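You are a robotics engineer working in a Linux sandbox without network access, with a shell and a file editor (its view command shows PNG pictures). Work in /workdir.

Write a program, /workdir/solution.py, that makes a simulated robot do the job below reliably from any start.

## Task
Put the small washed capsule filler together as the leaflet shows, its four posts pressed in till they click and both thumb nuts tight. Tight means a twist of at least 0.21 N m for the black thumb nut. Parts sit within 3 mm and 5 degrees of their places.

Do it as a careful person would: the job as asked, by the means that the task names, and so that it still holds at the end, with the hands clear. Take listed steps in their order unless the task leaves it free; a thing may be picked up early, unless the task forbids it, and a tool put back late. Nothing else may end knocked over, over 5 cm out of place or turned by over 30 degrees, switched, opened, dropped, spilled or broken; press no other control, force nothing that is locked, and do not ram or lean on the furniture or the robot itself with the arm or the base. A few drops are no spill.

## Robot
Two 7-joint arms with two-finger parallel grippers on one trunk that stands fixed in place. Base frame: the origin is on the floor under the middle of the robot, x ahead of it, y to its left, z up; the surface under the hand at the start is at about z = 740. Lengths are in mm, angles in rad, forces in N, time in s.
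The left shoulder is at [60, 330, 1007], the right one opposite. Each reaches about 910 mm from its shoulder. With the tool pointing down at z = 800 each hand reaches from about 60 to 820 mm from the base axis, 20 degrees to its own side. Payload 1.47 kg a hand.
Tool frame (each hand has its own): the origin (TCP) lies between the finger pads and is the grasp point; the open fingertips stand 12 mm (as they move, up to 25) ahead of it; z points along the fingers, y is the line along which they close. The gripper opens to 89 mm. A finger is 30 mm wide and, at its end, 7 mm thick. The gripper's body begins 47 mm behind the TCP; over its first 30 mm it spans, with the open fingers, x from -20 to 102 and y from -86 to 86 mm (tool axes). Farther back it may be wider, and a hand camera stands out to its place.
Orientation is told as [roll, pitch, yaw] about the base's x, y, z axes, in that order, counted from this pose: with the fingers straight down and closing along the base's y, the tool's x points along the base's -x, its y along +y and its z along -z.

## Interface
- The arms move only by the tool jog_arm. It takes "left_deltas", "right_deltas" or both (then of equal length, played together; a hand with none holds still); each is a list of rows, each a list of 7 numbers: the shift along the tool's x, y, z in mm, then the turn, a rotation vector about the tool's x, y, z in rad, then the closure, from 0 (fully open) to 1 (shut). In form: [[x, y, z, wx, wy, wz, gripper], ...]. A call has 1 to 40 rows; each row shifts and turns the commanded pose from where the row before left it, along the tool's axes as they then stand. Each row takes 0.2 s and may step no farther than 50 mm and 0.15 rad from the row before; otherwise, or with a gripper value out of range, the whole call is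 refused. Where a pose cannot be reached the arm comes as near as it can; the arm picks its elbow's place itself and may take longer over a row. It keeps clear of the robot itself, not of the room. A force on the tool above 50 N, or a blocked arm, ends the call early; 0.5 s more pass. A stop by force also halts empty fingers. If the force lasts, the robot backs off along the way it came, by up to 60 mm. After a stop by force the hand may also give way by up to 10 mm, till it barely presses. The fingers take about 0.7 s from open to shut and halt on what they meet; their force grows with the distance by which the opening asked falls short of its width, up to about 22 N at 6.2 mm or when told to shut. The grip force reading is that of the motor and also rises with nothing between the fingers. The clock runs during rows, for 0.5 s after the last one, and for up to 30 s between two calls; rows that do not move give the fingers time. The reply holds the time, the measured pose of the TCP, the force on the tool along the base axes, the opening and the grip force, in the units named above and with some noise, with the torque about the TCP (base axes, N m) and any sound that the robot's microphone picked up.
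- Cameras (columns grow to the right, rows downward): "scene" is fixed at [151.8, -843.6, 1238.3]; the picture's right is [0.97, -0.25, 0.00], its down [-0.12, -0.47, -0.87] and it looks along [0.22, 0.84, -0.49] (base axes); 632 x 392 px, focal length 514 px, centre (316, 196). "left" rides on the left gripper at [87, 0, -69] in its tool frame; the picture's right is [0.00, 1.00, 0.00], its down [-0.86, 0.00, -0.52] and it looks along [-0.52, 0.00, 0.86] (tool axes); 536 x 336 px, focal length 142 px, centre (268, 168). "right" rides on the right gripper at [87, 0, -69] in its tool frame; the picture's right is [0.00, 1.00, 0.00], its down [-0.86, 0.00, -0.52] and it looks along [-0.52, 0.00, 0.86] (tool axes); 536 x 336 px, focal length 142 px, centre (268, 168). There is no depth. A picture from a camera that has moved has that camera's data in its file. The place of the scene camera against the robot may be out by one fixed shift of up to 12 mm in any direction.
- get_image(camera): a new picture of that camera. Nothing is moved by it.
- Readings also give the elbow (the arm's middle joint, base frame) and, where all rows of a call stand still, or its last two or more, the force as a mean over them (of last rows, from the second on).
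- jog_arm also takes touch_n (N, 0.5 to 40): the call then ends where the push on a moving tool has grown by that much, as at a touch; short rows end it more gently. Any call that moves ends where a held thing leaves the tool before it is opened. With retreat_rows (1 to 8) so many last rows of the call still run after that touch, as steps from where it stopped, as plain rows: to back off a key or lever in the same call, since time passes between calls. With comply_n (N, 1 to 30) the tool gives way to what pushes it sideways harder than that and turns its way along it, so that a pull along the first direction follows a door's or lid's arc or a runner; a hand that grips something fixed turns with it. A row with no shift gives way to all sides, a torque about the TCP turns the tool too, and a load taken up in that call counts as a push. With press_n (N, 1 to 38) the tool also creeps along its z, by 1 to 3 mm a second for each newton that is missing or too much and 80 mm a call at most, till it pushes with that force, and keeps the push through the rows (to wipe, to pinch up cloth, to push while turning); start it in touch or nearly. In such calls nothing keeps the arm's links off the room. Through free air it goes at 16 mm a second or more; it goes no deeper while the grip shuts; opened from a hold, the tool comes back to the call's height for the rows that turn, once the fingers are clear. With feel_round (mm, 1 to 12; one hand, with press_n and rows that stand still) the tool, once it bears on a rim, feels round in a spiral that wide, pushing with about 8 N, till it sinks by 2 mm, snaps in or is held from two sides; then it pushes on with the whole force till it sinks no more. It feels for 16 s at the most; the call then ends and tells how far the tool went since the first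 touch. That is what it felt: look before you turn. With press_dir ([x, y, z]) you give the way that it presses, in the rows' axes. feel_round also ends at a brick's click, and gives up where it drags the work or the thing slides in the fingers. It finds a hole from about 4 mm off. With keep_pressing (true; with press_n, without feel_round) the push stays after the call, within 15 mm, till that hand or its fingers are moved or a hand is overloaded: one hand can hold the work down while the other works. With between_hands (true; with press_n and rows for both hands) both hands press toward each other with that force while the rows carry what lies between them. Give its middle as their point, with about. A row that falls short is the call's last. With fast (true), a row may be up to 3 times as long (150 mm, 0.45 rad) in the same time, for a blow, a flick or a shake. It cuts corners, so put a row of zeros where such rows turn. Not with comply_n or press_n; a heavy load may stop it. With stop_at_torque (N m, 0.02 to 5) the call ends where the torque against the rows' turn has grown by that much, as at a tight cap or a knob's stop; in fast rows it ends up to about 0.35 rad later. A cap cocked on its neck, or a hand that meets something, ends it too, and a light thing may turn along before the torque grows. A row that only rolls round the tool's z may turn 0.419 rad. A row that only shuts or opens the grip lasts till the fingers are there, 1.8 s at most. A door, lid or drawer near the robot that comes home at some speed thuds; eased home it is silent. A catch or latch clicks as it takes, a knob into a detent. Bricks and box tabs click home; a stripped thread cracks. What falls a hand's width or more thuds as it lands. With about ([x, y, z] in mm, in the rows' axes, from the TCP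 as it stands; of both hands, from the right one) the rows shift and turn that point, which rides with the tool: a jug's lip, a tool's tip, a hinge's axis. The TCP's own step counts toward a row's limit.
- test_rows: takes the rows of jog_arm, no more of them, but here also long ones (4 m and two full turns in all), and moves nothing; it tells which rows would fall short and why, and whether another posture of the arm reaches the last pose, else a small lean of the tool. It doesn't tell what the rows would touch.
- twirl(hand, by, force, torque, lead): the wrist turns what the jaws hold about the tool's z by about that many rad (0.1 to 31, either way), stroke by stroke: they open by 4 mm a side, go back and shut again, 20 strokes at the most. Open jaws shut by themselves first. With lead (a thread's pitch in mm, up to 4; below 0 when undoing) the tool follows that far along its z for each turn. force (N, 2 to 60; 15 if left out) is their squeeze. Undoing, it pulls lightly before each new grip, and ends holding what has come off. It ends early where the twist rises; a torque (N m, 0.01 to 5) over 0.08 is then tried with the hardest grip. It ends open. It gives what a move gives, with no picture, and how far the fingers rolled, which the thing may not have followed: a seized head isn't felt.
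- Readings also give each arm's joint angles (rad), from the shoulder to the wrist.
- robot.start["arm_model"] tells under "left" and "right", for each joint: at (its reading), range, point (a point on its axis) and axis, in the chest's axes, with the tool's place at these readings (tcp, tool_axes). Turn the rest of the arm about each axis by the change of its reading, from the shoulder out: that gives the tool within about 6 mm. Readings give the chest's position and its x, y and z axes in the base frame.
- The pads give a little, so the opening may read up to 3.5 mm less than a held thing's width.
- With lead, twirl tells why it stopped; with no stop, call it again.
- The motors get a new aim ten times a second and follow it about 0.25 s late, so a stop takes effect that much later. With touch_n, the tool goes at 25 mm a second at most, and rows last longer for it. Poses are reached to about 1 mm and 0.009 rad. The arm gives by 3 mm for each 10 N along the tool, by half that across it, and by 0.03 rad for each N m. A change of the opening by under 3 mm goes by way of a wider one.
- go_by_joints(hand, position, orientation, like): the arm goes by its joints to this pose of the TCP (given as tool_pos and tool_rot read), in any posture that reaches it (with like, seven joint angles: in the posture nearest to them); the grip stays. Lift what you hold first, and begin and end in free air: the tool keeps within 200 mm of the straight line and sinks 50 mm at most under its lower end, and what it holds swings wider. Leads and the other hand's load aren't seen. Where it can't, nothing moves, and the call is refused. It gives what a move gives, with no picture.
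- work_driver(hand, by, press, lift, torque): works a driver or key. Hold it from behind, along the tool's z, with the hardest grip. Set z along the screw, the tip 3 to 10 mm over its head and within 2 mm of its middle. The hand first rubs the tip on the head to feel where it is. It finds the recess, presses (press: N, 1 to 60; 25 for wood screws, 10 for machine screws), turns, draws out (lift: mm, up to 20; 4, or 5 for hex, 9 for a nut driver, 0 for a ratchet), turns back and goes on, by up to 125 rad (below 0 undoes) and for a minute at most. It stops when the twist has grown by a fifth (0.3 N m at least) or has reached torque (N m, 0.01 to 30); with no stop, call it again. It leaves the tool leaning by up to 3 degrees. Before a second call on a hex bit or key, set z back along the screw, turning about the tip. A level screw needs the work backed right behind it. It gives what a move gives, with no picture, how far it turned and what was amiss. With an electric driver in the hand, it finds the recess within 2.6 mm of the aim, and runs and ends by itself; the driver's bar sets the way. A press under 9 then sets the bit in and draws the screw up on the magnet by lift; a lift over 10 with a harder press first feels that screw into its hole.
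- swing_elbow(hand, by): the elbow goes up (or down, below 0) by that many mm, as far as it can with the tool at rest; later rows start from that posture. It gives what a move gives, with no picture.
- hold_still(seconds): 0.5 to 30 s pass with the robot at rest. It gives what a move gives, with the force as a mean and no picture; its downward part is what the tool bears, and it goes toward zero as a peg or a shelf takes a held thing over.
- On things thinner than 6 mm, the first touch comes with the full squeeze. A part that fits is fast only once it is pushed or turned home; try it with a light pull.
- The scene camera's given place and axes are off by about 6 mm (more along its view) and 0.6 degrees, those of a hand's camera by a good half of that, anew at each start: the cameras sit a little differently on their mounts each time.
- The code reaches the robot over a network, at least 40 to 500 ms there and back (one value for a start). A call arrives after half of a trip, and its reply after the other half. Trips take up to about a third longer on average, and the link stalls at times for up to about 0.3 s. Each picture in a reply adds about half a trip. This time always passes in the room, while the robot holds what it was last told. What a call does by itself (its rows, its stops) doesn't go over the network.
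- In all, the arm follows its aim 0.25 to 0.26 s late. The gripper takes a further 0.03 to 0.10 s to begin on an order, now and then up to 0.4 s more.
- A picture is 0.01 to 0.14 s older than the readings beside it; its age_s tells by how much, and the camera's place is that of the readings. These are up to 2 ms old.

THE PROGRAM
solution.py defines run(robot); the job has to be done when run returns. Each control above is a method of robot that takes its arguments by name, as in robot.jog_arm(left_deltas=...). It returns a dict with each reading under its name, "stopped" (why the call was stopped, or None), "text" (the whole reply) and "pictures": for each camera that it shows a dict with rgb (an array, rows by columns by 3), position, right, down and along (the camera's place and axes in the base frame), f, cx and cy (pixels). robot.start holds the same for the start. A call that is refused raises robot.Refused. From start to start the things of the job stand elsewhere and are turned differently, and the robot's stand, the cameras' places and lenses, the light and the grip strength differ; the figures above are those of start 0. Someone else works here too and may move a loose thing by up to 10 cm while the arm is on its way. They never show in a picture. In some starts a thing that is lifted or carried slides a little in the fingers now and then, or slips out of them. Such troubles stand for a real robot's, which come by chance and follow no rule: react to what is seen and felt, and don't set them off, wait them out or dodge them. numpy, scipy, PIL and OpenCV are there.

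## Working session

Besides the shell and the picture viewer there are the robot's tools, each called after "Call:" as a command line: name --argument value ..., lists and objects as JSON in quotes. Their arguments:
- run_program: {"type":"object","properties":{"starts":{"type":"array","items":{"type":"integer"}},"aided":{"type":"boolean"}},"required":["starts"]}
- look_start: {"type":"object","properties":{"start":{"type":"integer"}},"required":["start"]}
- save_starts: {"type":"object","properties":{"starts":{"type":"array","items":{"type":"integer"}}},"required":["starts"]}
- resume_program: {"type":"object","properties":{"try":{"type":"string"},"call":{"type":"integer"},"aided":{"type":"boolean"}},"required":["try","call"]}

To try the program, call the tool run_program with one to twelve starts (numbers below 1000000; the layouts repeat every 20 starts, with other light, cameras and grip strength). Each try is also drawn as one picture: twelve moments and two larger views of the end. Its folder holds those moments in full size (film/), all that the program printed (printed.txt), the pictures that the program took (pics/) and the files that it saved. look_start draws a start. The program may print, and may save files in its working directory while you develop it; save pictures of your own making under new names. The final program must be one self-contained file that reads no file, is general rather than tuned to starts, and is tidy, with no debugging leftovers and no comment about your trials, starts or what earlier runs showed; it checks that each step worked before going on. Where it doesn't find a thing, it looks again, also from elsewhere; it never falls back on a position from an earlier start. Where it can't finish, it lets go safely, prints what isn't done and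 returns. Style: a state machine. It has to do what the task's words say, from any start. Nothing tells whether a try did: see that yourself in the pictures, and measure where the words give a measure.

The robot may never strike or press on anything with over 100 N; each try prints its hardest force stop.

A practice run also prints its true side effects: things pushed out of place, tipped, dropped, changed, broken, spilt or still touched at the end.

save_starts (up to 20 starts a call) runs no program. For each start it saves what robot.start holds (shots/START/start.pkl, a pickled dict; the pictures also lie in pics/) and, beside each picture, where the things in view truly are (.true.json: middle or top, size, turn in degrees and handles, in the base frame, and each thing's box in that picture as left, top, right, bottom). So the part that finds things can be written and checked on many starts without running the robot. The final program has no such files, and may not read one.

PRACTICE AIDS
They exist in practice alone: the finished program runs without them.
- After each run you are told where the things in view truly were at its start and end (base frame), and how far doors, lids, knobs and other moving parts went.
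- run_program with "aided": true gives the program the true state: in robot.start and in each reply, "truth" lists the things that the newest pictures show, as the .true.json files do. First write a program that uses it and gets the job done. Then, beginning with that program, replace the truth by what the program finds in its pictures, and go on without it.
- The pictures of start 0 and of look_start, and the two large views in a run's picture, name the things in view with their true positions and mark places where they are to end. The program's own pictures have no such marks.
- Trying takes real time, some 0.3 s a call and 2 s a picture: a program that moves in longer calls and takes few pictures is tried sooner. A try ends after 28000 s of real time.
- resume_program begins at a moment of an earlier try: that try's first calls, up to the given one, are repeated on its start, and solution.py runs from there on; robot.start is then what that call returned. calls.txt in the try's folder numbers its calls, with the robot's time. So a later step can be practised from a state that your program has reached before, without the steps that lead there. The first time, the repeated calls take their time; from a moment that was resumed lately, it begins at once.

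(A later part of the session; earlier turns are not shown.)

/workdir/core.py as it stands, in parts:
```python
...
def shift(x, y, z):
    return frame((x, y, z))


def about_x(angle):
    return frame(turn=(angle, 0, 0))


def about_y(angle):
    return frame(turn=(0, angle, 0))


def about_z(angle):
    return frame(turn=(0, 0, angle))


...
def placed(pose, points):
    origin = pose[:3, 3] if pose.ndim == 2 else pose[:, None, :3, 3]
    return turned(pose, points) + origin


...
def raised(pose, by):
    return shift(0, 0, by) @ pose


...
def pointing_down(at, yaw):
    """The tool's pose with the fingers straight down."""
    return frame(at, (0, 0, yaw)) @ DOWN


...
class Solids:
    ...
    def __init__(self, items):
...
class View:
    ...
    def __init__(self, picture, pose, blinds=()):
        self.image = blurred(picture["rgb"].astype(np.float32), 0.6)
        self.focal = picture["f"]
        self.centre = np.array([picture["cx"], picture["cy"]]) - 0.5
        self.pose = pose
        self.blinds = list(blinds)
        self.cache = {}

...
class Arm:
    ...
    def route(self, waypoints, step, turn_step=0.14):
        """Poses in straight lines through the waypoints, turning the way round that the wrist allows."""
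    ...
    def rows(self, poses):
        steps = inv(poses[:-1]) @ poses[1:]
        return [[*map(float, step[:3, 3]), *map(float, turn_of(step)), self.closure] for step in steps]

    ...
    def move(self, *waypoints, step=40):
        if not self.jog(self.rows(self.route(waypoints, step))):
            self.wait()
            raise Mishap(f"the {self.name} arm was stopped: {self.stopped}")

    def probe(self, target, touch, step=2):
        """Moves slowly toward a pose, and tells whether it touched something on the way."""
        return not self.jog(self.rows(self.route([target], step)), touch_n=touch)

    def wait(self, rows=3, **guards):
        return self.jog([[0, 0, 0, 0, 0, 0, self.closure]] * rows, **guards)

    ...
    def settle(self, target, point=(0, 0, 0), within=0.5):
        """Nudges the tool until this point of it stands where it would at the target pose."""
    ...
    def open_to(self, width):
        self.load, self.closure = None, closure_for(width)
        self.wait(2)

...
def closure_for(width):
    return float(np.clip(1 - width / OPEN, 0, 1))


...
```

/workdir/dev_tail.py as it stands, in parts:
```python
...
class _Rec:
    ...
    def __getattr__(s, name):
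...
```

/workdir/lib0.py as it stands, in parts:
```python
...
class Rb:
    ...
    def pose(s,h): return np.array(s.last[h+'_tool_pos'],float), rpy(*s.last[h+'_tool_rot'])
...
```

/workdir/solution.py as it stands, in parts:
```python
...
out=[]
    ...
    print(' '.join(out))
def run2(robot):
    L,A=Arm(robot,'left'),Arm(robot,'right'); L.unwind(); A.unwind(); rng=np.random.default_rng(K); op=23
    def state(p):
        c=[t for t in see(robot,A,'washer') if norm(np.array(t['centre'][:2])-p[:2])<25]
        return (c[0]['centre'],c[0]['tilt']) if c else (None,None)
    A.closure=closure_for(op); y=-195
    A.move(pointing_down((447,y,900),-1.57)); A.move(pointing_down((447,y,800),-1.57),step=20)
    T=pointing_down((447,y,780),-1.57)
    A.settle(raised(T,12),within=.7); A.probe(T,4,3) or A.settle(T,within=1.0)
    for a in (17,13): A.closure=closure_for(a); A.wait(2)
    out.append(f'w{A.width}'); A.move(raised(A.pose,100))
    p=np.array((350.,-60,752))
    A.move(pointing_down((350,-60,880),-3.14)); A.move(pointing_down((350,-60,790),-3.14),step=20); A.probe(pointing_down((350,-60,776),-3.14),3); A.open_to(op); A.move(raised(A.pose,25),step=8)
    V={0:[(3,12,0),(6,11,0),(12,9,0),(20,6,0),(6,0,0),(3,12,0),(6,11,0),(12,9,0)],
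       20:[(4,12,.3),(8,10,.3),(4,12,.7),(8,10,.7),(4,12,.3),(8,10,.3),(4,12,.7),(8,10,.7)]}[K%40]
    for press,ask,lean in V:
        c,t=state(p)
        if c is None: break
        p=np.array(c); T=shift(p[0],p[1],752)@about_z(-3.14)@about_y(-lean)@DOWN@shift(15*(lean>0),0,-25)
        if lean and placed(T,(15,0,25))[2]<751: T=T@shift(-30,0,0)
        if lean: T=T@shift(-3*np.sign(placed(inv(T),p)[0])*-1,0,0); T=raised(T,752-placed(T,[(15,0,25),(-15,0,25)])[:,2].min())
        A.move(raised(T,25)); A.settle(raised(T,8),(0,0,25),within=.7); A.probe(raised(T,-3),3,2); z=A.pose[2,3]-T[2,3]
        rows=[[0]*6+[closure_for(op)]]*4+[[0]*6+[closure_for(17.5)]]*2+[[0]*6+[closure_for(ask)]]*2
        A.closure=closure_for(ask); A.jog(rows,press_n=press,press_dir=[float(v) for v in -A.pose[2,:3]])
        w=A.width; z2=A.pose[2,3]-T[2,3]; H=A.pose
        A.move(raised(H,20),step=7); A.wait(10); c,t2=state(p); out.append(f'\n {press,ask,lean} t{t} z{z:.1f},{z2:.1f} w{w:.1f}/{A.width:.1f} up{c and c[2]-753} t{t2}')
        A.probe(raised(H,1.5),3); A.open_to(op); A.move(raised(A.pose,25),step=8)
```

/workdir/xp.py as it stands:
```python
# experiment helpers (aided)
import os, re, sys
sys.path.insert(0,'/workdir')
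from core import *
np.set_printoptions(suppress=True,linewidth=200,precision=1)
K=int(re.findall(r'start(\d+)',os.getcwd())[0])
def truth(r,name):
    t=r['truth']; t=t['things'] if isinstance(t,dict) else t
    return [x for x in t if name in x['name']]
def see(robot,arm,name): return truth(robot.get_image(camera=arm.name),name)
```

Call:
run_program --starts '[0,20,40]' --aided true

```text
start 0: the program ran to its end; ended at 110 s after 82 calls; force stops 0; side effects: none; picture: runs/022_start0/film.png
truly, at the start (base frame, mm): coil spring middle [447.0, -358.0, 750.0], turned -159.0 degrees; coil spring middle [452.0, -269.0, 762.0], turned 39.0 degrees; coil spring middle [574.0, -269.0, 750.0], turned -166.0 degrees; coil spring middle [344.0, 12.0, 762.0], turned -73.0 degrees; ejector plate middle [537.0, 313.0, 760.0], turned -17.0 degrees; long hole plate middle [285.0, 10.0, 770.0], turned -90.0 degrees; small middle plate middle [275.0, 235.0, 768.0], turned -90.0 degrees; small capping plate middle [377.0, 235.0, 769.0], turned -90.0 degrees; small guard frame middle [344.0, -374.0, 752.0], turned -135.0 degrees; steel washer middle [447.0, -155.0, 761.0], turned -90.0 degrees; steel washer middle [447.0, -195.0, 761.0], turned -90.0 degrees; small blue tamper middle [510.0, -215.0, 770.0], turned -90.0 degrees; white scraper card middle [525.0, 10.0, 779.0], turned -90.0 degrees; guide post middle [345.0, -155.0, 795.0], turned -90.0 degrees; guide post middle [345.0, -195.0, 795.0], turned -90.0 degrees; guide post middle [345.0, -235.0, 795.0], turned -90.0 degrees
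truly, at the end (base frame, mm): coil spring middle [447.0, -358.0, 750.0], turned -159.0 degrees; coil spring middle [452.0, -269.0, 762.0], turned 39.0 degrees; coil spring middle [574.0, -269.0, 750.0], turned -166.0 degrees; coil spring middle [344.0, 12.0, 762.0], turned -73.0 degrees; ejector plate middle [537.0, 313.0, 760.0], turned -17.0 degrees; long hole plate middle [285.0, 10.0, 770.0], turned -90.0 degrees; small middle plate middle [275.0, 235.0, 768.0], turned -90.0 degrees; small capping plate middle [377.0, 235.0, 769.0], turned -90.0 degrees; small guard frame middle [344.0, -374.0, 752.0], turned -135.0 degrees; steel washer middle [447.0, -155.0, 761.0], turned -90.0 degrees; steel washer middle [352.0, -58.0, 753.0], turned 172.0 degrees; small blue tamper middle [510.0, -215.0, 770.0], turned -90.0 degrees; white scraper card middle [525.0, 10.0, 779.0], turned -90.0 degrees; guide post middle [345.0, -155.0, 795.0], turned -90.0 degrees; guide post middle [345.0, -195.0, 795.0], turned -90.0 degrees; guide post middle [345.0, -235.0, 795.0], turned -90.0 degrees
w16.0 
 (3, 12, 0) t0 z6.3,8.1 w12.1/11.6 up0.0 t0 
 (6, 11, 0) t0 z7.2,5.7 w12.1/11.2 up0.0 t0 
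 (12, 9, 0) t0 z7.1,1.1 w14.8/9.3 up0.0 t0 
 (20, 6, 0) t0 z0.6,1.3 w14.9/5.6 up0.0 t0 Mishap('the right arm was stopped: ')

start 20: the program ran to its end; ended at 76 s after 48 calls; force stops 0; side effects: none; picture: runs/022_start20/film.png
truly, at the start (base frame, mm): coil spring middle [447.0, -358.0, 750.0], turned -159.0 degrees; coil spring middle [452.0, -269.0, 762.0], turned 39.0 degrees; coil spring middle [574.0, -269.0, 750.0], turned -166.0 degrees; coil spring middle [344.0, 12.0, 762.0], turned -73.0 degrees; ejector plate middle [537.0, 313.0, 760.0], turned -17.0 degrees; long hole plate middle [285.0, 10.0, 770.0], turned -90.0 degrees; small middle plate middle [275.0, 235.0, 768.0], turned -90.0 degrees; small capping plate middle [377.0, 235.0, 769.0], turned -90.0 degrees; small guard frame middle [344.0, -374.0, 752.0], turned -135.0 degrees; steel washer middle [447.0, -155.0, 761.0], turned -90.0 degrees; steel washer middle [447.0, -195.0, 761.0], turned -90.0 degrees; small blue tamper middle [510.0, -215.0, 770.0], turned -90.0 degrees; white scraper card middle [525.0, 10.0, 779.0], turned -90.0 degrees; guide post middle [345.0, -155.0, 795.0], turned -90.0 degrees; guide post middle [345.0, -195.0, 795.0], turned -90.0 degrees; guide post middle [345.0, -235.0, 795.0], turned -90.0 degrees
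truly, at the end (base frame, mm): coil spring middle [447.0, -358.0, 750.0], turned -159.0 degrees; coil spring middle [452.0, -269.0, 762.0], turned 39.0 degrees; coil spring middle [574.0, -269.0, 750.0], turned -166.0 degrees; coil spring middle [344.0, 12.0, 762.0], turned -73.0 degrees; ejector plate middle [537.0, 313.0, 760.0], turned -17.0 degrees; long hole plate middle [285.0, 10.0, 770.0], turned -90.0 degrees; small middle plate middle [275.0, 235.0, 768.0], turned -90.0 degrees; small capping plate middle [377.0, 235.0, 769.0], turned -90.0 degrees; small guard frame middle [344.0, -374.0, 752.0], turned -135.0 degrees; small blue tamper middle [510.0, -215.0, 770.0], turned -90.0 degrees; white scraper card middle [525.0, 10.0, 779.0], turned -90.0 degrees; guide post middle [345.0, -155.0, 795.0], turned -90.0 degrees; guide post middle [345.0, -195.0, 795.0], turned -90.0 degrees; guide post middle [345.0, -235.0, 795.0], turned -90.0 degrees; guide post middle [345.0, -275.0, 795.0], turned -90.0 degrees; black thumb nut middle [496.0, -365.0, 748.0], turned 161.0 degrees
w15.9 
 (4, 12, 0.3) t0 z8.0,6.1 w12.0/12.0 up0.0 t0 
 (8, 10, 0.3) t0 z6.0,1.3 w10.0/10.0 up0.0 t0 Mishap('the right arm was stopped: ')

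start 40: the program ran to its end; ended at 129 s after 77 calls; force stops 0; side effects: none; picture: runs/022_start40/film.png
truly, at the start (base frame, mm): coil spring middle [447.0, -358.0, 750.0], turned -159.0 degrees; coil spring middle [452.0, -269.0, 762.0], turned 39.0 degrees; coil spring middle [574.0, -269.0, 750.0], turned -167.0 degrees; coil spring middle [344.0, 12.0, 762.0], turned -73.0 degrees; ejector plate middle [537.0, 313.0, 760.0], turned -17.0 degrees; long hole plate middle [285.0, 10.0, 770.0], turned -90.0 degrees; small middle plate middle [275.0, 235.0, 768.0], turned -90.0 degrees; small capping plate middle [377.0, 235.0, 769.0], turned -90.0 degrees; small guard frame middle [344.0, -374.0, 752.0], turned -135.0 degrees; steel washer middle [447.0, -155.0, 761.0], turned -90.0 degrees; steel washer middle [447.0, -195.0, 761.0], turned -90.0 degrees; small blue tamper middle [510.0, -215.0, 770.0], turned -90.0 degrees; white scraper card middle [525.0, 10.0, 779.0], turned -90.0 degrees; guide post middle [345.0, -155.0, 795.0], turned -90.0 degrees; guide post middle [345.0, -195.0, 795.0], turned -90.0 degrees; guide post middle [345.0, -235.0, 795.0], turned -90.0 degrees
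truly, at the end (base frame, mm): coil spring middle [447.0, -358.0, 750.0], turned -159.0 degrees; coil spring middle [452.0, -269.0, 762.0], turned 39.0 degrees; coil spring middle [574.0, -269.0, 750.0], turned -167.0 degrees; coil spring middle [344.0, 12.0, 762.0], turned -73.0 degrees; ejector plate middle [537.0, 313.0, 760.0], turned -17.0 degrees; long hole plate middle [285.0, 10.0, 770.0], turned -90.0 degrees; small middle plate middle [275.0, 235.0, 768.0], turned -90.0 degrees; small capping plate middle [377.0, 235.0, 769.0], turned -90.0 degrees; small guard frame middle [344.0, -375.0, 752.0], turned -135.0 degrees; steel washer middle [447.0, -155.0, 761.0], turned -90.0 degrees; small blue tamper middle [510.0, -215.0, 770.0], turned -90.0 degrees; white scraper card middle [525.0, 10.0, 779.0], turned -90.0 degrees; guide post middle [345.0, -155.0, 795.0], turned -90.0 degrees; guide post middle [345.0, -195.0, 795.0], turned -90.0 degrees; guide post middle [345.0, -235.0, 795.0], turned -90.0 degrees; guide post middle [345.0, -275.0, 795.0], turned -90.0 degrees
w16.3 
 (3, 12, 0) t0 z6.5,6.2 w11.9/11.8 up0.0 t0 
 (6, 11, 0) t0 z7.7,4.6 w10.6/11.1 up0.0 t0 
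 (12, 9, 0) t0 z7.8,1.1 w2.4/9.7 up0.0 t0 
 (20, 6, 0) t0 z0.3,0.3 w20.3/5.5 up0.0 t0 Mishap('the right arm was stopped: ')
```

```bash
cd /workdir && ls runs/022_start0; sed -n 18,40p runs/022_start0/calls.txt | cut -c1-220; tail -5 runs/022_start0/calls.txt | cut -c1-220
```

```text
calls.txt
film
film.png
pics
printed.txt
solution.py
18 27.1 s get_image
19 28.1 s jog_arm
20 29.5 s jog_arm
21 30.4 s jog_arm
22 31.3 s jog_arm
23 32.1 s jog_arm
24 33.0 s jog_arm
25 33.9 s jog_arm
26 35.4 s jog_arm
27 37.6 s jog_arm
28 38.9 s jog_arm
29 41.5 s jog_arm
30 41.7 s get_image
31 43.9 s jog_arm
32 45.1 s jog_arm
33 46.6 s jog_arm
34 46.7 s get_image
35 47.7 s jog_arm
36 49.1 s jog_arm
37 50.0 s jog_arm
38 50.9 s jog_arm
39 51.7 s jog_arm
40 52.6 s jog_arm
78 103.3 s jog_arm
79 105.2 s jog_arm
80 107.8 s jog_arm
81 108.9 s jog_arm
82 110.2 s jog_arm
```

View /workdir/runs/022_start0/film.png

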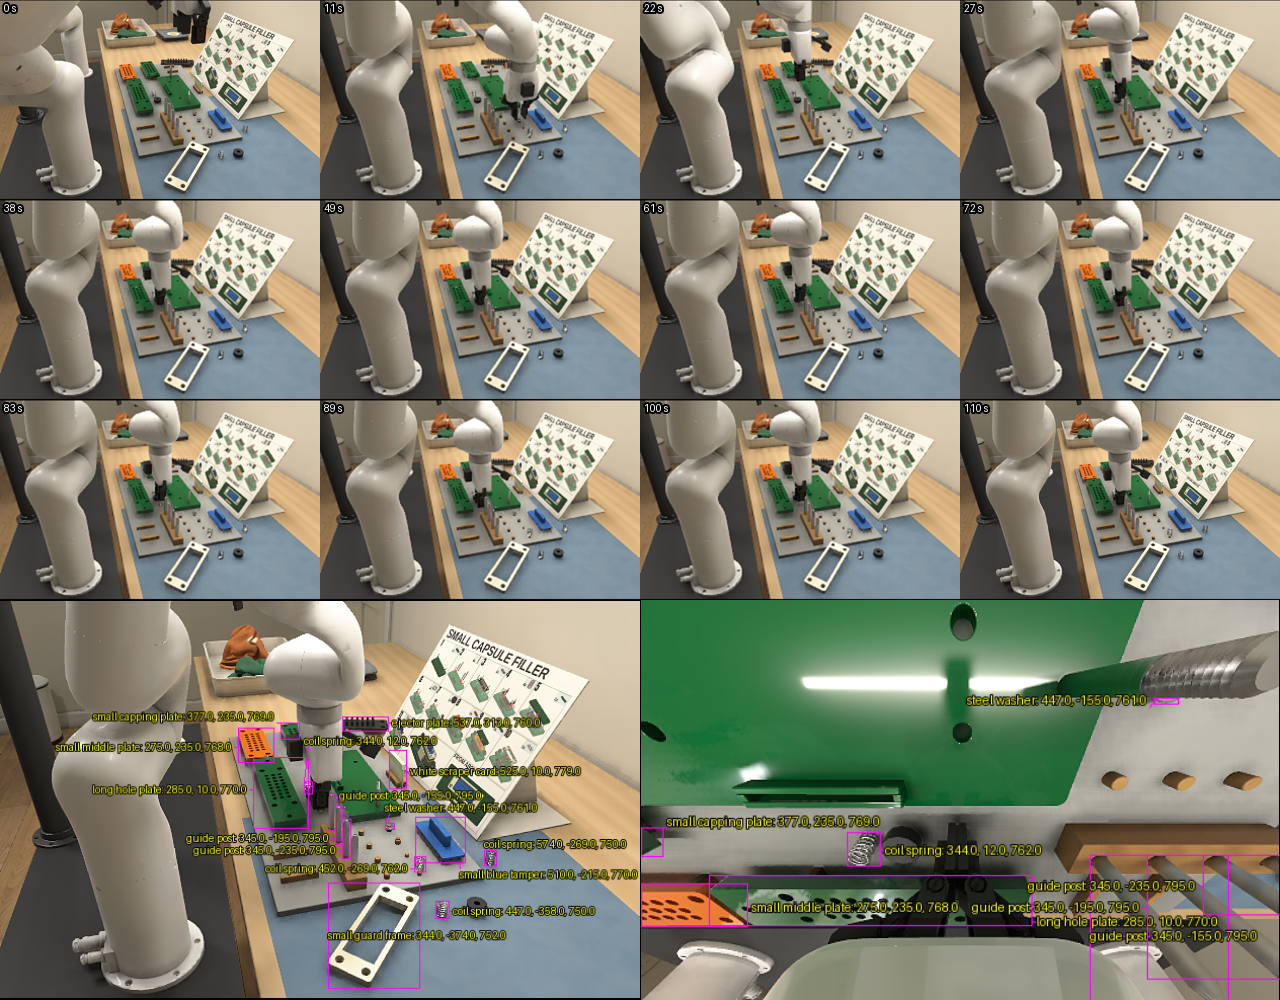

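```bash
cd /workdir && sed -i 's/350,-60/350,85/g; s/350\.,-60/350.,85/' solution.py && sed -i 's/V={0:.*/V={0:[(3,12,0),(6,11,0),(12,9,0),(2,13,0),(6,0,0),(3,12,0),(6,11,0),(12,9,0)],/' solution.py
```

```text
(no output)
```

Call:
run_program --starts '[0,20]' --aided true

```text
start 0: the program ran to its end; ended at 109 s after 73 calls; force stops 0; side effects: none; picture: runs/023_start0/film.png
truly, at the start (base frame, mm): coil spring middle [447.0, -358.0, 750.0], turned -159.0 degrees; coil spring middle [452.0, -269.0, 762.0], turned 39.0 degrees; coil spring middle [574.0, -269.0, 750.0], turned -166.0 degrees; coil spring middle [344.0, 12.0, 762.0], turned -73.0 degrees; ejector plate middle [537.0, 313.0, 760.0], turned -17.0 degrees; long hole plate middle [285.0, 10.0, 770.0], turned -90.0 degrees; small middle plate middle [275.0, 235.0, 768.0], turned -90.0 degrees; small capping plate middle [377.0, 235.0, 769.0], turned -90.0 degrees; small guard frame middle [344.0, -374.0, 752.0], turned -135.0 degrees; steel washer middle [447.0, -155.0, 761.0], turned -90.0 degrees; steel washer middle [447.0, -195.0, 761.0], turned -90.0 degrees; small blue tamper middle [510.0, -215.0, 770.0], turned -90.0 degrees; white scraper card middle [525.0, 10.0, 779.0], turned -90.0 degrees; guide post middle [345.0, -155.0, 795.0], turned -90.0 degrees; guide post middle [345.0, -195.0, 795.0], turned -90.0 degrees; guide post middle [345.0, -235.0, 795.0], turned -90.0 degrees
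truly, at the end (base frame, mm): coil spring middle [447.0, -358.0, 750.0], turned -159.0 degrees; coil spring middle [452.0, -269.0, 762.0], turned 39.0 degrees; coil spring middle [574.0, -269.0, 750.0], turned -166.0 degrees; coil spring middle [344.0, 12.0, 762.0], turned -73.0 degrees; ejector plate middle [537.0, 313.0, 760.0], turned -17.0 degrees; long hole plate middle [285.0, 10.0, 770.0], turned -90.0 degrees; small middle plate middle [275.0, 235.0, 768.0], turned -90.0 degrees; small capping plate middle [377.0, 235.0, 769.0], turned -90.0 degrees; small guard frame middle [344.0, -374.0, 752.0], turned -135.0 degrees; steel washer middle [447.0, -155.0, 761.0], turned -90.0 degrees; steel washer middle [351.0, 85.0, 753.0], turned 180.0 degrees; small blue tamper middle [510.0, -215.0, 770.0], turned -90.0 degrees; white scraper card middle [525.0, 10.0, 779.0], turned -90.0 degrees; guide post middle [345.0, -155.0, 795.0], turned -90.0 degrees; guide post middle [345.0, -195.0, 795.0], turned -90.0 degrees; guide post middle [345.0, -235.0, 795.0], turned -90.0 degrees
w15.9 
 (3, 12, 0) t0 z0.3,1.4 w12.3/12.5 up0.0 t0 
 (6, 11, 0) t0 z0.1,1.7 w10.8/10.8 up0.0 t0 
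 (12, 9, 0) t0 z0.2,1.5 w9.2/8.8 up0.0 t0 
 (2, 13, 0) t0 z0.2,1.5 w12.8/12.8 up0.0 t0 Mishap('the right arm was stopped: ')

start 20: the program ran to its end; ended at 64 s after 38 calls; force stops 0; side effects: none; picture: runs/023_start20/film.png
truly, at the start (base frame, mm): coil spring middle [447.0, -358.0, 750.0], turned -159.0 degrees; coil spring middle [452.0, -269.0, 762.0], turned 39.0 degrees; coil spring middle [574.0, -269.0, 750.0], turned -166.0 degrees; coil spring middle [344.0, 12.0, 762.0], turned -73.0 degrees; ejector plate middle [537.0, 313.0, 760.0], turned -17.0 degrees; long hole plate middle [285.0, 10.0, 770.0], turned -90.0 degrees; small middle plate middle [275.0, 235.0, 768.0], turned -90.0 degrees; small capping plate middle [377.0, 235.0, 769.0], turned -90.0 degrees; small guard frame middle [344.0, -374.0, 752.0], turned -135.0 degrees; steel washer middle [447.0, -155.0, 761.0], turned -90.0 degrees; steel washer middle [447.0, -195.0, 761.0], turned -90.0 degrees; small blue tamper middle [510.0, -215.0, 770.0], turned -90.0 degrees; white scraper card middle [525.0, 10.0, 779.0], turned -90.0 degrees; guide post middle [345.0, -155.0, 795.0], turned -90.0 degrees; guide post middle [345.0, -195.0, 795.0], turned -90.0 degrees; guide post middle [345.0, -235.0, 795.0], turned -90.0 degrees
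truly, at the end (base frame, mm): coil spring middle [447.0, -358.0, 750.0], turned -159.0 degrees; coil spring middle [452.0, -269.0, 762.0], turned 39.0 degrees; coil spring middle [574.0, -269.0, 750.0], turned -166.0 degrees; coil spring middle [344.0, 12.0, 762.0], turned -73.0 degrees; ejector plate middle [537.0, 313.0, 760.0], turned -17.0 degrees; long hole plate middle [285.0, 10.0, 770.0], turned -90.0 degrees; small middle plate middle [275.0, 235.0, 768.0], turned -90.0 degrees; small capping plate middle [377.0, 235.0, 769.0], turned -90.0 degrees; small guard frame middle [344.0, -374.0, 752.0], turned -135.0 degrees; steel washer middle [350.0, 84.0, 753.0], turned -180.0 degrees; small blue tamper middle [510.0, -215.0, 770.0], turned -90.0 degrees; white scraper card middle [525.0, 10.0, 779.0], turned -90.0 degrees; guide post middle [345.0, -155.0, 795.0], turned -90.0 degrees; guide post middle [345.0, -195.0, 795.0], turned -90.0 degrees; guide post middle [345.0, -235.0, 795.0], turned -90.0 degrees; guide post middle [345.0, -275.0, 795.0], turned -90.0 degrees
w16.0 
 (4, 12, 0.3) t0 z0.2,0.5 w12.4/11.6 up0.0 t0 Mishap('the right arm was stopped: ')
```

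```bash
cd /workdir && python - <<'E'
s=open('solution.py').read()
s=s[:s.index("    V={0:")]+'''    V={0:[(1,(17,14),0,0),(3,(17,14),0,0),(5,(17,13),0,0),(0,(17,14),0,0),(2,(17,14),0,.05),(2,(17,14),0,-.05),(8,(17,12),0,0)],
       20:[(2,(17,14),.1,0),(2,(17,14),.3,0),(2,(17,14),.75,0),(4,(17,13),.75,0),(4,(17,13),.3,0),(4,(17,13),-.1,0)]}[K%40]
    def st(tag): r=robot.last; out.append(f'{tag} z{A.pose[2,3]-T[2,3]:.1f} F{r["right_force"][2]:.0f} w{A.width:.1f} {A.stopped[20:45]}|')
    for pre,asks,lean,roll in V:
        c,t=state(p)
        if c is None: break
        p=np.array(c); T=shift(p[0],p[1],752)@about_z(-3.14)@about_y(-lean)@about_x(roll)@DOWN
        low=max((15,-15),key=lambda x:-placed(T,(x,0,0))[2]) if lean else 0
        T=T@shift(-low*(0.97 if abs(lean)>.2 else .8),0,-25); T=raised(T,752-placed(T,[(15,0,25),(-15,0,25)])[:,2].min())
        A.move(raised(T,25)); A.settle(raised(T,8),(low,0,25),within=.5); A.probe(raised(A.pose,-11),3,2)
        out.append(f'\\n {pre,asks,lean,roll} t{t}')
        if pre: A.jog(A.rows(A.route([raised(A.pose,-pre)],2)))
        st('')
        for a in asks: A.closure=closure_for(a); A.wait(2); st('')
        H=A.pose; A.jog(A.rows(A.route([raised(H,20)],4))); st(''); c,t2=state(p); out.append(f' up{c and c[2]-753} t{t2}')
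        A.probe(raised(H,1.5),3); A.open_to(op); A.move(raised(A.pose,25),step=8)
'''
s=s.replace("def run2(robot):\n","def run2(robot):\n    robot=Keep(robot)\n").replace("out=[]\n","out=[]\nclass Keep:\n    def __init__(s,r): s.r=r\n    def __getattr__(s,n): return getattr(s.r,n)\n    def jog_arm(s,**k): s.last=s.r.jog_arm(**k); return s.last\n")
open('solution.py','w').write(s)
E
```

```text
(no output)
```

Call:
run_program --starts '[0,20]' --aided true

```text
start 0: the program ran to its end; ended at 155 s after 122 calls; force stops 1, the hardest at 50 N; side effects: none; picture: runs/024_start0/film.png
truly, at the start (base frame, mm): coil spring middle [447.0, -358.0, 750.0], turned -159.0 degrees; coil spring middle [452.0, -269.0, 762.0], turned 39.0 degrees; coil spring middle [574.0, -269.0, 750.0], turned -166.0 degrees; coil spring middle [344.0, 12.0, 762.0], turned -73.0 degrees; ejector plate middle [537.0, 313.0, 760.0], turned -17.0 degrees; long hole plate middle [285.0, 10.0, 770.0], turned -90.0 degrees; small middle plate middle [275.0, 235.0, 768.0], turned -90.0 degrees; small capping plate middle [377.0, 235.0, 769.0], turned -90.0 degrees; small guard frame middle [344.0, -374.0, 752.0], turned -135.0 degrees; steel washer middle [447.0, -155.0, 761.0], turned -90.0 degrees; steel washer middle [447.0, -195.0, 761.0], turned -90.0 degrees; small blue tamper middle [510.0, -215.0, 770.0], turned -90.0 degrees; white scraper card middle [525.0, 10.0, 779.0], turned -90.0 degrees; guide post middle [345.0, -155.0, 795.0], turned -90.0 degrees; guide post middle [345.0, -195.0, 795.0], turned -90.0 degrees; guide post middle [345.0, -235.0, 795.0], turned -90.0 degrees
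truly, at the end (base frame, mm): coil spring middle [447.0, -358.0, 750.0], turned -159.0 degrees; coil spring middle [452.0, -269.0, 762.0], turned 39.0 degrees; coil spring middle [574.0, -269.0, 750.0], turned -166.0 degrees; coil spring middle [344.0, 12.0, 762.0], turned -73.0 degrees; ejector plate middle [537.0, 313.0, 760.0], turned -17.0 degrees; long hole plate middle [285.0, 10.0, 770.0], turned -90.0 degrees; small middle plate middle [275.0, 235.0, 768.0], turned -90.0 degrees; small capping plate middle [377.0, 235.0, 769.0], turned -90.0 degrees; small guard frame middle [344.0, -374.0, 752.0], turned -135.0 degrees; steel washer middle [447.0, -155.0, 761.0], turned -90.0 degrees; steel washer middle [353.0, 89.0, 753.0], turned 168.0 degrees; small blue tamper middle [510.0, -215.0, 770.0], turned -90.0 degrees; white scraper card middle [525.0, 10.0, 779.0], turned -90.0 degrees; guide post middle [345.0, -155.0, 795.0], turned -90.0 degrees; guide post middle [345.0, -195.0, 795.0], turned -90.0 degrees; guide post middle [345.0, -235.0, 795.0], turned -90.0 degrees
w15.9 
 (1, (17, 14), 0, 0) t0  z0.1 F3 w23.2 |  z0.8 F4 w16.7 |  z0.1 F3 w13.9 |  z18.4 F-0 w14.2 |  up0.0 t0 
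 (3, (17, 14), 0, 0) t0  z0.0 F5 w23.5 |  z0.0 F4 w15.7 |  z1.3 F6 w14.0 |  z17.7 F0 w14.0 |  up0.0 t0 
 (5, (17, 13), 0, 0) t0  z0.0 F10 w23.7 |  z0.3 F11 w17.9 |  z0.3 F10 w12.9 |  z14.9 F0 w12.1 |  up0.0 t0 
 (0, (17, 14), 0, 0) t0  z0.3 F0 w22.4 ght hand): the force on t|  z0.4 F0 w16.7 |  z1.7 F3 w13.4 |  z21.2 F0 w13.8 |  up0.0 t0 
 (2, (17, 14), 0, 0.05) t0  z0.7 F3 w23.0 |  z0.8 F3 w17.0 |  z0.8 F4 w14.7 |  z18.9 F0 w14.4 |  up0.0 t0 
 (2, (17, 14), 0, -0.05) t0  z0.8 F4 w23.7 |  z0.8 F6 w17.6 |  z0.5 F6 w14.9 |  z18.4 F-0 w14.6 |  up0.0 t0 
 (8, (17, 12), 0, 0) t0  z0.0 F17 w23.7 |  z1.7 F4 w14.2 ght hand): the force on t|  z1.8 F2 w11.8 |  z19.7 F1 w11.8 |  up0.0 t0

start 20: the program ran to its end; ended at 139 s after 108 calls; force stops 0; side effects: none; picture: runs/024_start20/film.png
truly, at the start (base frame, mm): coil spring middle [447.0, -358.0, 750.0], turned -159.0 degrees; coil spring middle [452.0, -269.0, 762.0], turned 39.0 degrees; coil spring middle [574.0, -269.0, 750.0], turned -166.0 degrees; coil spring middle [344.0, 12.0, 762.0], turned -73.0 degrees; ejector plate middle [537.0, 313.0, 760.0], turned -17.0 degrees; long hole plate middle [285.0, 10.0, 770.0], turned -90.0 degrees; small middle plate middle [275.0, 235.0, 768.0], turned -90.0 degrees; small capping plate middle [377.0, 235.0, 769.0], turned -90.0 degrees; small guard frame middle [344.0, -374.0, 752.0], turned -135.0 degrees; steel washer middle [447.0, -155.0, 761.0], turned -90.0 degrees; steel washer middle [447.0, -195.0, 761.0], turned -90.0 degrees; small blue tamper middle [510.0, -215.0, 770.0], turned -90.0 degrees; white scraper card middle [525.0, 10.0, 779.0], turned -90.0 degrees; guide post middle [345.0, -155.0, 795.0], turned -90.0 degrees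; guide post middle [345.0, -195.0, 795.0], turned -90.0 degrees; guide post middle [345.0, -235.0, 795.0], turned -90.0 degrees
truly, at the end (base frame, mm): coil spring middle [447.0, -358.0, 750.0], turned -159.0 degrees; coil spring middle [452.0, -269.0, 762.0], turned 39.0 degrees; coil spring middle [574.0, -269.0, 750.0], turned -166.0 degrees; coil spring middle [344.0, 12.0, 762.0], turned -73.0 degrees; ejector plate middle [537.0, 313.0, 760.0], turned -17.0 degrees; long hole plate middle [285.0, 10.0, 770.0], turned -90.0 degrees; small middle plate middle [275.0, 235.0, 768.0], turned -90.0 degrees; small capping plate middle [377.0, 235.0, 769.0], turned -90.0 degrees; small guard frame middle [344.0, -374.0, 752.0], turned -135.0 degrees; steel washer middle [351.0, 88.0, 753.0], turned 179.0 degrees; small blue tamper middle [510.0, -215.0, 770.0], turned -90.0 degrees; white scraper card middle [525.0, 10.0, 779.0], turned -90.0 degrees; guide post middle [345.0, -155.0, 795.0], turned -90.0 degrees; guide post middle [345.0, -195.0, 795.0], turned -90.0 degrees; guide post middle [345.0, -235.0, 795.0], turned -90.0 degrees; guide post middle [345.0, -275.0, 795.0], turned -90.0 degrees
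w16.0 
 (2, (17, 14), 0.1, 0) t0  z0.1 F6 w23.1 |  z0.2 F5 w16.7 |  z0.4 F5 w14.9 |  z18.3 F-0 w14.1 |  up0.0 t0 
 (2, (17, 14), 0.3, 0) t0  z-0.0 F4 w23.0 |  z0.2 F4 w16.7 |  z0.2 F3 w15.6 |  z2.5 F1 w13.9 ght hand): the held thing|  up0.0 t0 
 (2, (17, 14), 0.75, 0) t0  z5.8 F2 w22.9 |  z5.7 F2 w16.4 |  z5.6 F3 w14.0 |  z24.8 F1 w14.0 |  up0.0 t0 
 (4, (17, 13), 0.75, 0) t0  z4.9 F5 w23.2 |  z4.9 F5 w17.2 |  z4.8 F5 w13.2 |  z22.8 F0 w13.2 |  up0.0 t0 
 (4, (17, 13), 0.3, 0) t0  z0.1 F10 w23.7 |  z-0.0 F10 w17.3 |  z0.2 F9 w14.5 |  z4.1 F-0 w12.6 ght hand): the held thing|  up0.0 t0 
 (4, (17, 13), -0.1, 0) t0  z0.0 F8 w23.5 |  z0.1 F8 w17.7 |  z0.4 F8 w15.1 |  z4.0 F-0 w12.6 ght hand): the held thing|  up0.0 t0
```

```bash
cd /workdir
python - <<'E'
s=open('solution.py').read()
s=s[:s.index("    p=np.array((350.,85,752))")]+'''    p=np.array((430.,-500,740)); Y=-1.57
    A.move(pointing_down((430,-500,900),Y)); A.move(pointing_down((430,-500,780),Y),step=20); A.probe(pointing_down((430,-500,762),Y),3); g=A.pose[2,3]-25; out.append(f'ground {g:.1f}'); A.open_to(op); A.move(raised(A.pose,35),step=8)
    V={0:[(1,(17,13),.6,2),(1,(17,13),.8,2),(1,(17,13),1.0,2),(1,(17,13),1.0,4),(2,(17,12),1.08,3),(2,(17,12),.9,3),(2,(17,12),.7,3)],
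       20:[(2,(17,13),1.0,3),(2,(17,13),.8,3),(2,(17,13),.8,0),(2,(17,13),.6,0),(2,(17,13),.45,1),(2,(17,0),.8,2),(2,(17,0),1.0,3)]}[K%40]
    def st(tag): r=robot.last; out.append(f'{tag} z{A.pose[2,3]-T[2,3]:.1f} F{r["right_force"][2]:.0f} w{A.width:.1f} {A.stopped[30:45]}|')
    for pre,asks,lean,cc in V:
        c,t=state(p)
        if c is None: break
        p=np.array(c); T=shift(p[0],p[1],740)@about_z(-3.14)@about_y(lean)@DOWN
        assert T[2,0]>0
        T=T@shift(15,0,-25+cc); T=raised(T,740-placed(T,(-15,0,25))[2])
        A.move(raised(T,35)); A.settle(raised(T,6),(-15,0,25),within=.5); A.probe(raised(A.pose,-10),3,2)
        out.append(f'\\n {pre,asks,lean,cc} t{t}')
        if pre: A.jog(A.rows(A.route([raised(A.pose,-pre)],2)))
        st('')
        for a in asks: A.closure=closure_for(a); A.wait(2); st('')
        H=A.pose; A.jog(A.rows(A.route([raised(H,20)],4))); A.wait(15); st(''); c,t2=state(p); out.append(f' up{c and c[2]-741} t{t2}')
        A.probe(raised(H,1.5),3); A.open_to(op); A.move(raised(A.pose,35),step=8)
'''
open('solution.py','w').write(s)
E
```

```text
(no output)
```

Call:
run_program --starts '[0,20]' --aided true

```text
start 0: the program ran to its end; ended at 184 s after 131 calls; force stops 0; side effects: none; picture: runs/025_start0/film.png
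truly, at the start (base frame, mm): coil spring middle [447.0, -358.0, 750.0], turned -159.0 degrees; coil spring middle [452.0, -269.0, 762.0], turned 39.0 degrees; coil spring middle [574.0, -269.0, 750.0], turned -166.0 degrees; coil spring middle [344.0, 12.0, 762.0], turned -73.0 degrees; ejector plate middle [537.0, 313.0, 760.0], turned -17.0 degrees; long hole plate middle [285.0, 10.0, 770.0], turned -90.0 degrees; small middle plate middle [275.0, 235.0, 768.0], turned -90.0 degrees; small capping plate middle [377.0, 235.0, 769.0], turned -90.0 degrees; small guard frame middle [344.0, -374.0, 752.0], turned -135.0 degrees; steel washer middle [447.0, -155.0, 761.0], turned -90.0 degrees; steel washer middle [447.0, -195.0, 761.0], turned -90.0 degrees; small blue tamper middle [510.0, -215.0, 770.0], turned -90.0 degrees; white scraper card middle [525.0, 10.0, 779.0], turned -90.0 degrees; guide post middle [345.0, -155.0, 795.0], turned -90.0 degrees; guide post middle [345.0, -195.0, 795.0], turned -90.0 degrees; guide post middle [345.0, -235.0, 795.0], turned -90.0 degrees
truly, at the end (base frame, mm): coil spring middle [447.0, -358.0, 750.0], turned -159.0 degrees; coil spring middle [452.0, -269.0, 762.0], turned 39.0 degrees; coil spring middle [574.0, -269.0, 750.0], turned -166.0 degrees; coil spring middle [344.0, 12.0, 762.0], turned -73.0 degrees; ejector plate middle [537.0, 313.0, 760.0], turned -17.0 degrees; long hole plate middle [285.0, 10.0, 770.0], turned -90.0 degrees; small middle plate middle [275.0, 235.0, 768.0], turned -90.0 degrees; small capping plate middle [377.0, 235.0, 769.0], turned -90.0 degrees; small guard frame middle [344.0, -374.0, 752.0], turned -135.0 degrees; steel washer middle [447.0, -155.0, 761.0], turned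 -90.0 degrees; steel washer middle [418.0, -498.0, 741.0], turned -93.0 degrees; small blue tamper middle [510.0, -215.0, 770.0], turned -90.0 degrees; white scraper card middle [525.0, 10.0, 779.0], turned -90.0 degrees; guide post middle [345.0, -155.0, 795.0], turned -90.0 degrees; guide post middle [345.0, -195.0, 795.0], turned -90.0 degrees; guide post middle [345.0, -235.0, 795.0], turned -90.0 degrees
w16.0 ground 740.3 
 (1, (17, 13), 0.6, 2) t0  z-0.1 F3 w23.2 |  z-0.0 F3 w16.2 |  z1.0 F4 w11.6 |  z19.0 F0 w12.8 |  up0.0 t0 
 (1, (17, 13), 0.8, 2) t0  z0.1 F3 w22.7 |  z0.1 F3 w17.0 |  z1.0 F7 w11.1 |  z17.8 F-0 w12.8 |  up0.0 t0 
 (1, (17, 13), 1.0, 2) t0  z0.3 F4 w22.9 |  z0.2 F3 w17.2 |  z0.3 F4 w15.4 |  z4.0 F-0 w12.0 |  up0.0 t0 
 (1, (17, 13), 1.0, 4) t0  z0.2 F4 w23.1 |  z0.2 F4 w17.4 |  z0.1 F3 w12.8 |  z18.9 F-1 w12.8 |  up0.0 t0 
 (2, (17, 12), 1.08, 3) t0  z-0.2 F3 w22.8 |  z-0.0 F5 w17.4 |  z1.0 F5 w10.1 |  z4.2 F0 w12.0 |  up0.0 t0 
 (2, (17, 12), 0.9, 3) t0  z-0.1 F6 w22.9 |  z0.1 F6 w17.2 |  z0.3 F7 w9.2 |  z17.6 F0 w11.4 |  up0.0 t0 
 (2, (17, 12), 0.7, 3) t0  z0.1 F5 w22.7 |  z0.3 F4 w16.8 |  z0.2 F4 w12.9 |  z3.9 F0 w11.8 |  up0.0 t0

start 20: the program ran to its end; ended at 173 s after 111 calls; force stops 0; side effects: none; picture: runs/025_start20/film.png
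truly, at the start (base frame, mm): coil spring middle [447.0, -358.0, 750.0], turned -159.0 degrees; coil spring middle [452.0, -269.0, 762.0], turned 39.0 degrees; coil spring middle [574.0, -269.0, 750.0], turned -166.0 degrees; coil spring middle [344.0, 12.0, 762.0], turned -73.0 degrees; ejector plate middle [537.0, 313.0, 760.0], turned -17.0 degrees; long hole plate middle [285.0, 10.0, 770.0], turned -90.0 degrees; small middle plate middle [275.0, 235.0, 768.0], turned -90.0 degrees; small capping plate middle [377.0, 235.0, 769.0], turned -90.0 degrees; small guard frame middle [344.0, -374.0, 752.0], turned -135.0 degrees; steel washer middle [447.0, -155.0, 761.0], turned -90.0 degrees; steel washer middle [447.0, -195.0, 761.0], turned -90.0 degrees; small blue tamper middle [510.0, -215.0, 770.0], turned -90.0 degrees; white scraper card middle [525.0, 10.0, 779.0], turned -90.0 degrees; guide post middle [345.0, -155.0, 795.0], turned -90.0 degrees; guide post middle [345.0, -195.0, 795.0], turned -90.0 degrees; guide post middle [345.0, -235.0, 795.0], turned -90.0 degrees
truly, at the end (base frame, mm): coil spring middle [447.0, -358.0, 750.0], turned -159.0 degrees; coil spring middle [452.0, -269.0, 762.0], turned 39.0 degrees; coil spring middle [574.0, -269.0, 750.0], turned -166.0 degrees; ejector plate middle [537.0, 313.0, 760.0], turned -17.0 degrees; long hole plate middle [285.0, 10.0, 770.0], turned -90.0 degrees; small middle plate middle [275.0, 235.0, 768.0], turned -90.0 degrees; small capping plate middle [377.0, 235.0, 769.0], turned -90.0 degrees; small guard frame middle [344.0, -374.0, 752.0], turned -135.0 degrees; steel washer middle [428.0, -500.0, 741.0], turned -110.0 degrees; small blue tamper middle [510.0, -215.0, 770.0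], turned -90.0 degrees; white scraper card middle [525.0, 10.0, 779.0], turned -90.0 degrees; guide post middle [345.0, -155.0, 795.0], turned -90.0 degrees; guide post middle [345.0, -195.0, 795.0], turned -90.0 degrees; guide post middle [345.0, -235.0, 795.0], turned -90.0 degrees; guide post middle [345.0, -275.0, 795.0], turned -90.0 degrees; black thumb nut middle [496.0, -365.0, 748.0], turned 161.0 degrees
w15.9 ground 740.2 
 (2, (17, 13), 1.0, 3) t0  z0.2 F6 w23.6 |  z0.3 F6 w16.7 |  z0.1 F4 w13.6 |  z18.1 F-0 w12.7 |  up0.0 t0 
 (2, (17, 13), 0.8, 3) t0  z0.0 F5 w22.7 |  z0.0 F6 w17.2 |  z0.1 F4 w14.1 |  z18.1 F-0 w12.7 |  up0.0 t0 
 (2, (17, 13), 0.8, 0) t0  z-0.2 F5 w22.8 |  z0.2 F5 w16.9 |  z0.3 F5 w15.5 |  z5.8 F0 w12.8 |  up0.0 t0 
 (2, (17, 13), 0.6, 0) t0  z0.2 F5 w22.8 |  z0.2 F6 w17.3 |  z0.1 F7 w15.0 |  z4.5 F0 w13.2 |  up0.0 t0 
 (2, (17, 13), 0.45, 1) t0  z0.2 F7 w23.5 |  z0.2 F8 w16.7 |  z0.2 F7 w14.7 |  z17.4 F-0 w14.7 |  up17.0 t0 
 (2, (17, 0), 0.8, 2) t0  z0.2 F5 w23.2 |  z0.3 F6 w17.6 |  z0.1 F6 w14.7 |  z18.4 F-2 w14.7 |  up18.0 t0 
 (2, (17, 0), 1.0, 3) t0  z-0.1 F6 w22.2 |  z-0.1 F6 w16.9 |  z0.1 F6 w14.7 |  z17.7 F0 w14.7 |  up17.0 t1
```

```bash
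cd /workdir && python - <<'E'
s=open('solution.py').read()
s=s[:s.index("    V={0:")]+'''    V={0:[(0,0,22),(0,13,22),(0,0,11),(0,0,0),(.25,0,22),(.25,13,22),(.25,0,11),(.25,0,0),(0,0,22),(0,13,22),(.1,0,22),(.1,0,0)],
       20:[(.45,0,22),(.45,13,22),(.45,0,11),(.45,0,0),(.8,0,22),(.8,0,11),(.8,0,0),(.45,0,0),(.45,0,11),(.45,0,33),(.8,0,0),(.45,0,0)]}[K%40]
    for lean,ask,rel in V:
        c=[t for t in see(robot,A,'washer') if t['centre'][2]<750]
        if not c: break
        key=[k for k in c[0] if 'turn' in k][0]; p=np.array(c[0]['centre']); yaw=-PI+np.radians((c[0][key]+rel+22.5)%45-22.5)
        T=shift(p[0],p[1],740)@about_z(yaw)@about_y(lean)@DOWN
        T=T@shift(15 if lean else 0,0,-25+2*lean); T=raised(T,740-placed(T,(-15,0,25))[2])
        A.move(raised(T,35)); A.settle(raised(T,6),(-15,0,25),within=.5); A.probe(raised(A.pose,-10),3,2)
        A.jog(A.rows(A.route([raised(A.pose,-2)],2)))
        for a in (17,ask): A.closure=closure_for(a); A.wait(2)
        w=A.width; H=A.pose; A.jog(A.rows(A.route([raised(H,20)],4))); A.wait(15); c,t2=state(p); out.append(f'\\n{lean,ask,rel} z{H[2,3]-T[2,3]:.1f} w{w} {A.width} up{c and c[2]-741} t{t2}')
        A.probe(raised(H,1.5),3); A.open_to(op); A.move(raised(A.pose,35),step=8)
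'''
open('solution.py','w').write(s)
E
```

```text
(no output)
```

Call:
run_program --starts '[0,20]' --aided true

```text
start 0: the program ran to its end; ended at 33 s after 20 calls; force stops 0; side effects: none; picture: runs/026_start0/film.png
truly, at the start (base frame, mm): coil spring middle [447.0, -358.0, 750.0], turned -159.0 degrees; coil spring middle [452.0, -269.0, 762.0], turned 39.0 degrees; coil spring middle [574.0, -269.0, 750.0], turned -166.0 degrees; coil spring middle [344.0, 12.0, 762.0], turned -73.0 degrees; ejector plate middle [537.0, 313.0, 760.0], turned -17.0 degrees; long hole plate middle [285.0, 10.0, 770.0], turned -90.0 degrees; small middle plate middle [275.0, 235.0, 768.0], turned -90.0 degrees; small capping plate middle [377.0, 235.0, 769.0], turned -90.0 degrees; small guard frame middle [344.0, -374.0, 752.0], turned -135.0 degrees; steel washer middle [447.0, -155.0, 761.0], turned -90.0 degrees; steel washer middle [447.0, -195.0, 761.0], turned -90.0 degrees; small blue tamper middle [510.0, -215.0, 770.0], turned -90.0 degrees; white scraper card middle [525.0, 10.0, 779.0], turned -90.0 degrees; guide post middle [345.0, -155.0, 795.0], turned -90.0 degrees; guide post middle [345.0, -195.0, 795.0], turned -90.0 degrees; guide post middle [345.0, -235.0, 795.0], turned -90.0 degrees
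truly, at the end (base frame, mm): coil spring middle [447.0, -358.0, 750.0], turned -159.0 degrees; coil spring middle [452.0, -269.0, 762.0], turned 39.0 degrees; coil spring middle [574.0, -269.0, 750.0], turned -166.0 degrees; coil spring middle [344.0, 12.0, 762.0], turned -73.0 degrees; ejector plate middle [537.0, 313.0, 760.0], turned -17.0 degrees; long hole plate middle [285.0, 10.0, 770.0], turned -90.0 degrees; small middle plate middle [275.0, 235.0, 768.0], turned -90.0 degrees; small capping plate middle [377.0, 235.0, 769.0], turned -90.0 degrees; small guard frame middle [344.0, -374.0, 752.0], turned -135.0 degrees; steel washer middle [447.0, -155.0, 761.0], turned -90.0 degrees; steel washer middle [429.0, -499.0, 741.0], turned -87.0 degrees; small blue tamper middle [510.0, -215.0, 770.0], turned -90.0 degrees; white scraper card middle [525.0, 10.0, 779.0], turned -90.0 degrees; guide post middle [345.0, -155.0, 795.0], turned -90.0 degrees; guide post middle [345.0, -195.0, 795.0], turned -90.0 degrees; guide post middle [345.0, -235.0, 795.0], turned -90.0 degrees
w16.2 ground 740.4 IndexError('list index out of range')

start 20: the program ran to its end; ended at 34 s after 16 calls; force stops 0; side effects: none; picture: runs/026_start20/film.png
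truly, at the start (base frame, mm): coil spring middle [447.0, -358.0, 750.0], turned -159.0 degrees; coil spring middle [452.0, -269.0, 762.0], turned 39.0 degrees; coil spring middle [574.0, -269.0, 750.0], turned -166.0 degrees; coil spring middle [344.0, 12.0, 762.0], turned -73.0 degrees; ejector plate middle [537.0, 313.0, 760.0], turned -17.0 degrees; long hole plate middle [285.0, 10.0, 770.0], turned -90.0 degrees; small middle plate middle [275.0, 235.0, 768.0], turned -90.0 degrees; small capping plate middle [377.0, 235.0, 769.0], turned -90.0 degrees; small guard frame middle [344.0, -374.0, 752.0], turned -135.0 degrees; steel washer middle [447.0, -155.0, 761.0], turned -90.0 degrees; steel washer middle [447.0, -195.0, 761.0], turned -90.0 degrees; small blue tamper middle [510.0, -215.0, 770.0], turned -90.0 degrees; white scraper card middle [525.0, 10.0, 779.0], turned -90.0 degrees; guide post middle [345.0, -155.0, 795.0], turned -90.0 degrees; guide post middle [345.0, -195.0, 795.0], turned -90.0 degrees; guide post middle [345.0, -235.0, 795.0], turned -90.0 degrees
truly, at the end (base frame, mm): coil spring middle [447.0, -358.0, 750.0], turned -159.0 degrees; coil spring middle [452.0, -269.0, 762.0], turned 39.0 degrees; coil spring middle [574.0, -269.0, 750.0], turned -166.0 degrees; coil spring middle [344.0, 12.0, 762.0], turned -73.0 degrees; ejector plate middle [537.0, 313.0, 760.0], turned -17.0 degrees; long hole plate middle [285.0, 10.0, 770.0], turned -90.0 degrees; small middle plate middle [275.0, 235.0, 768.0], turned -90.0 degrees; small capping plate middle [377.0, 235.0, 769.0], turned -90.0 degrees; small guard frame middle [344.0, -374.0, 752.0], turned -135.0 degrees; steel washer middle [430.0, -500.0, 741.0], turned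 -90.0 degrees; small blue tamper middle [510.0, -215.0, 770.0], turned -90.0 degrees; white scraper card middle [525.0, 10.0, 779.0], turned -90.0 degrees; guide post middle [345.0, -155.0, 795.0], turned -90.0 degrees; guide post middle [345.0, -195.0, 795.0], turned -90.0 degrees; guide post middle [345.0, -235.0, 795.0], turned -90.0 degrees; guide post middle [345.0, -275.0, 795.0], turned -90.0 degrees
w15.9 ground 740.2 IndexError('list index out of range')
```

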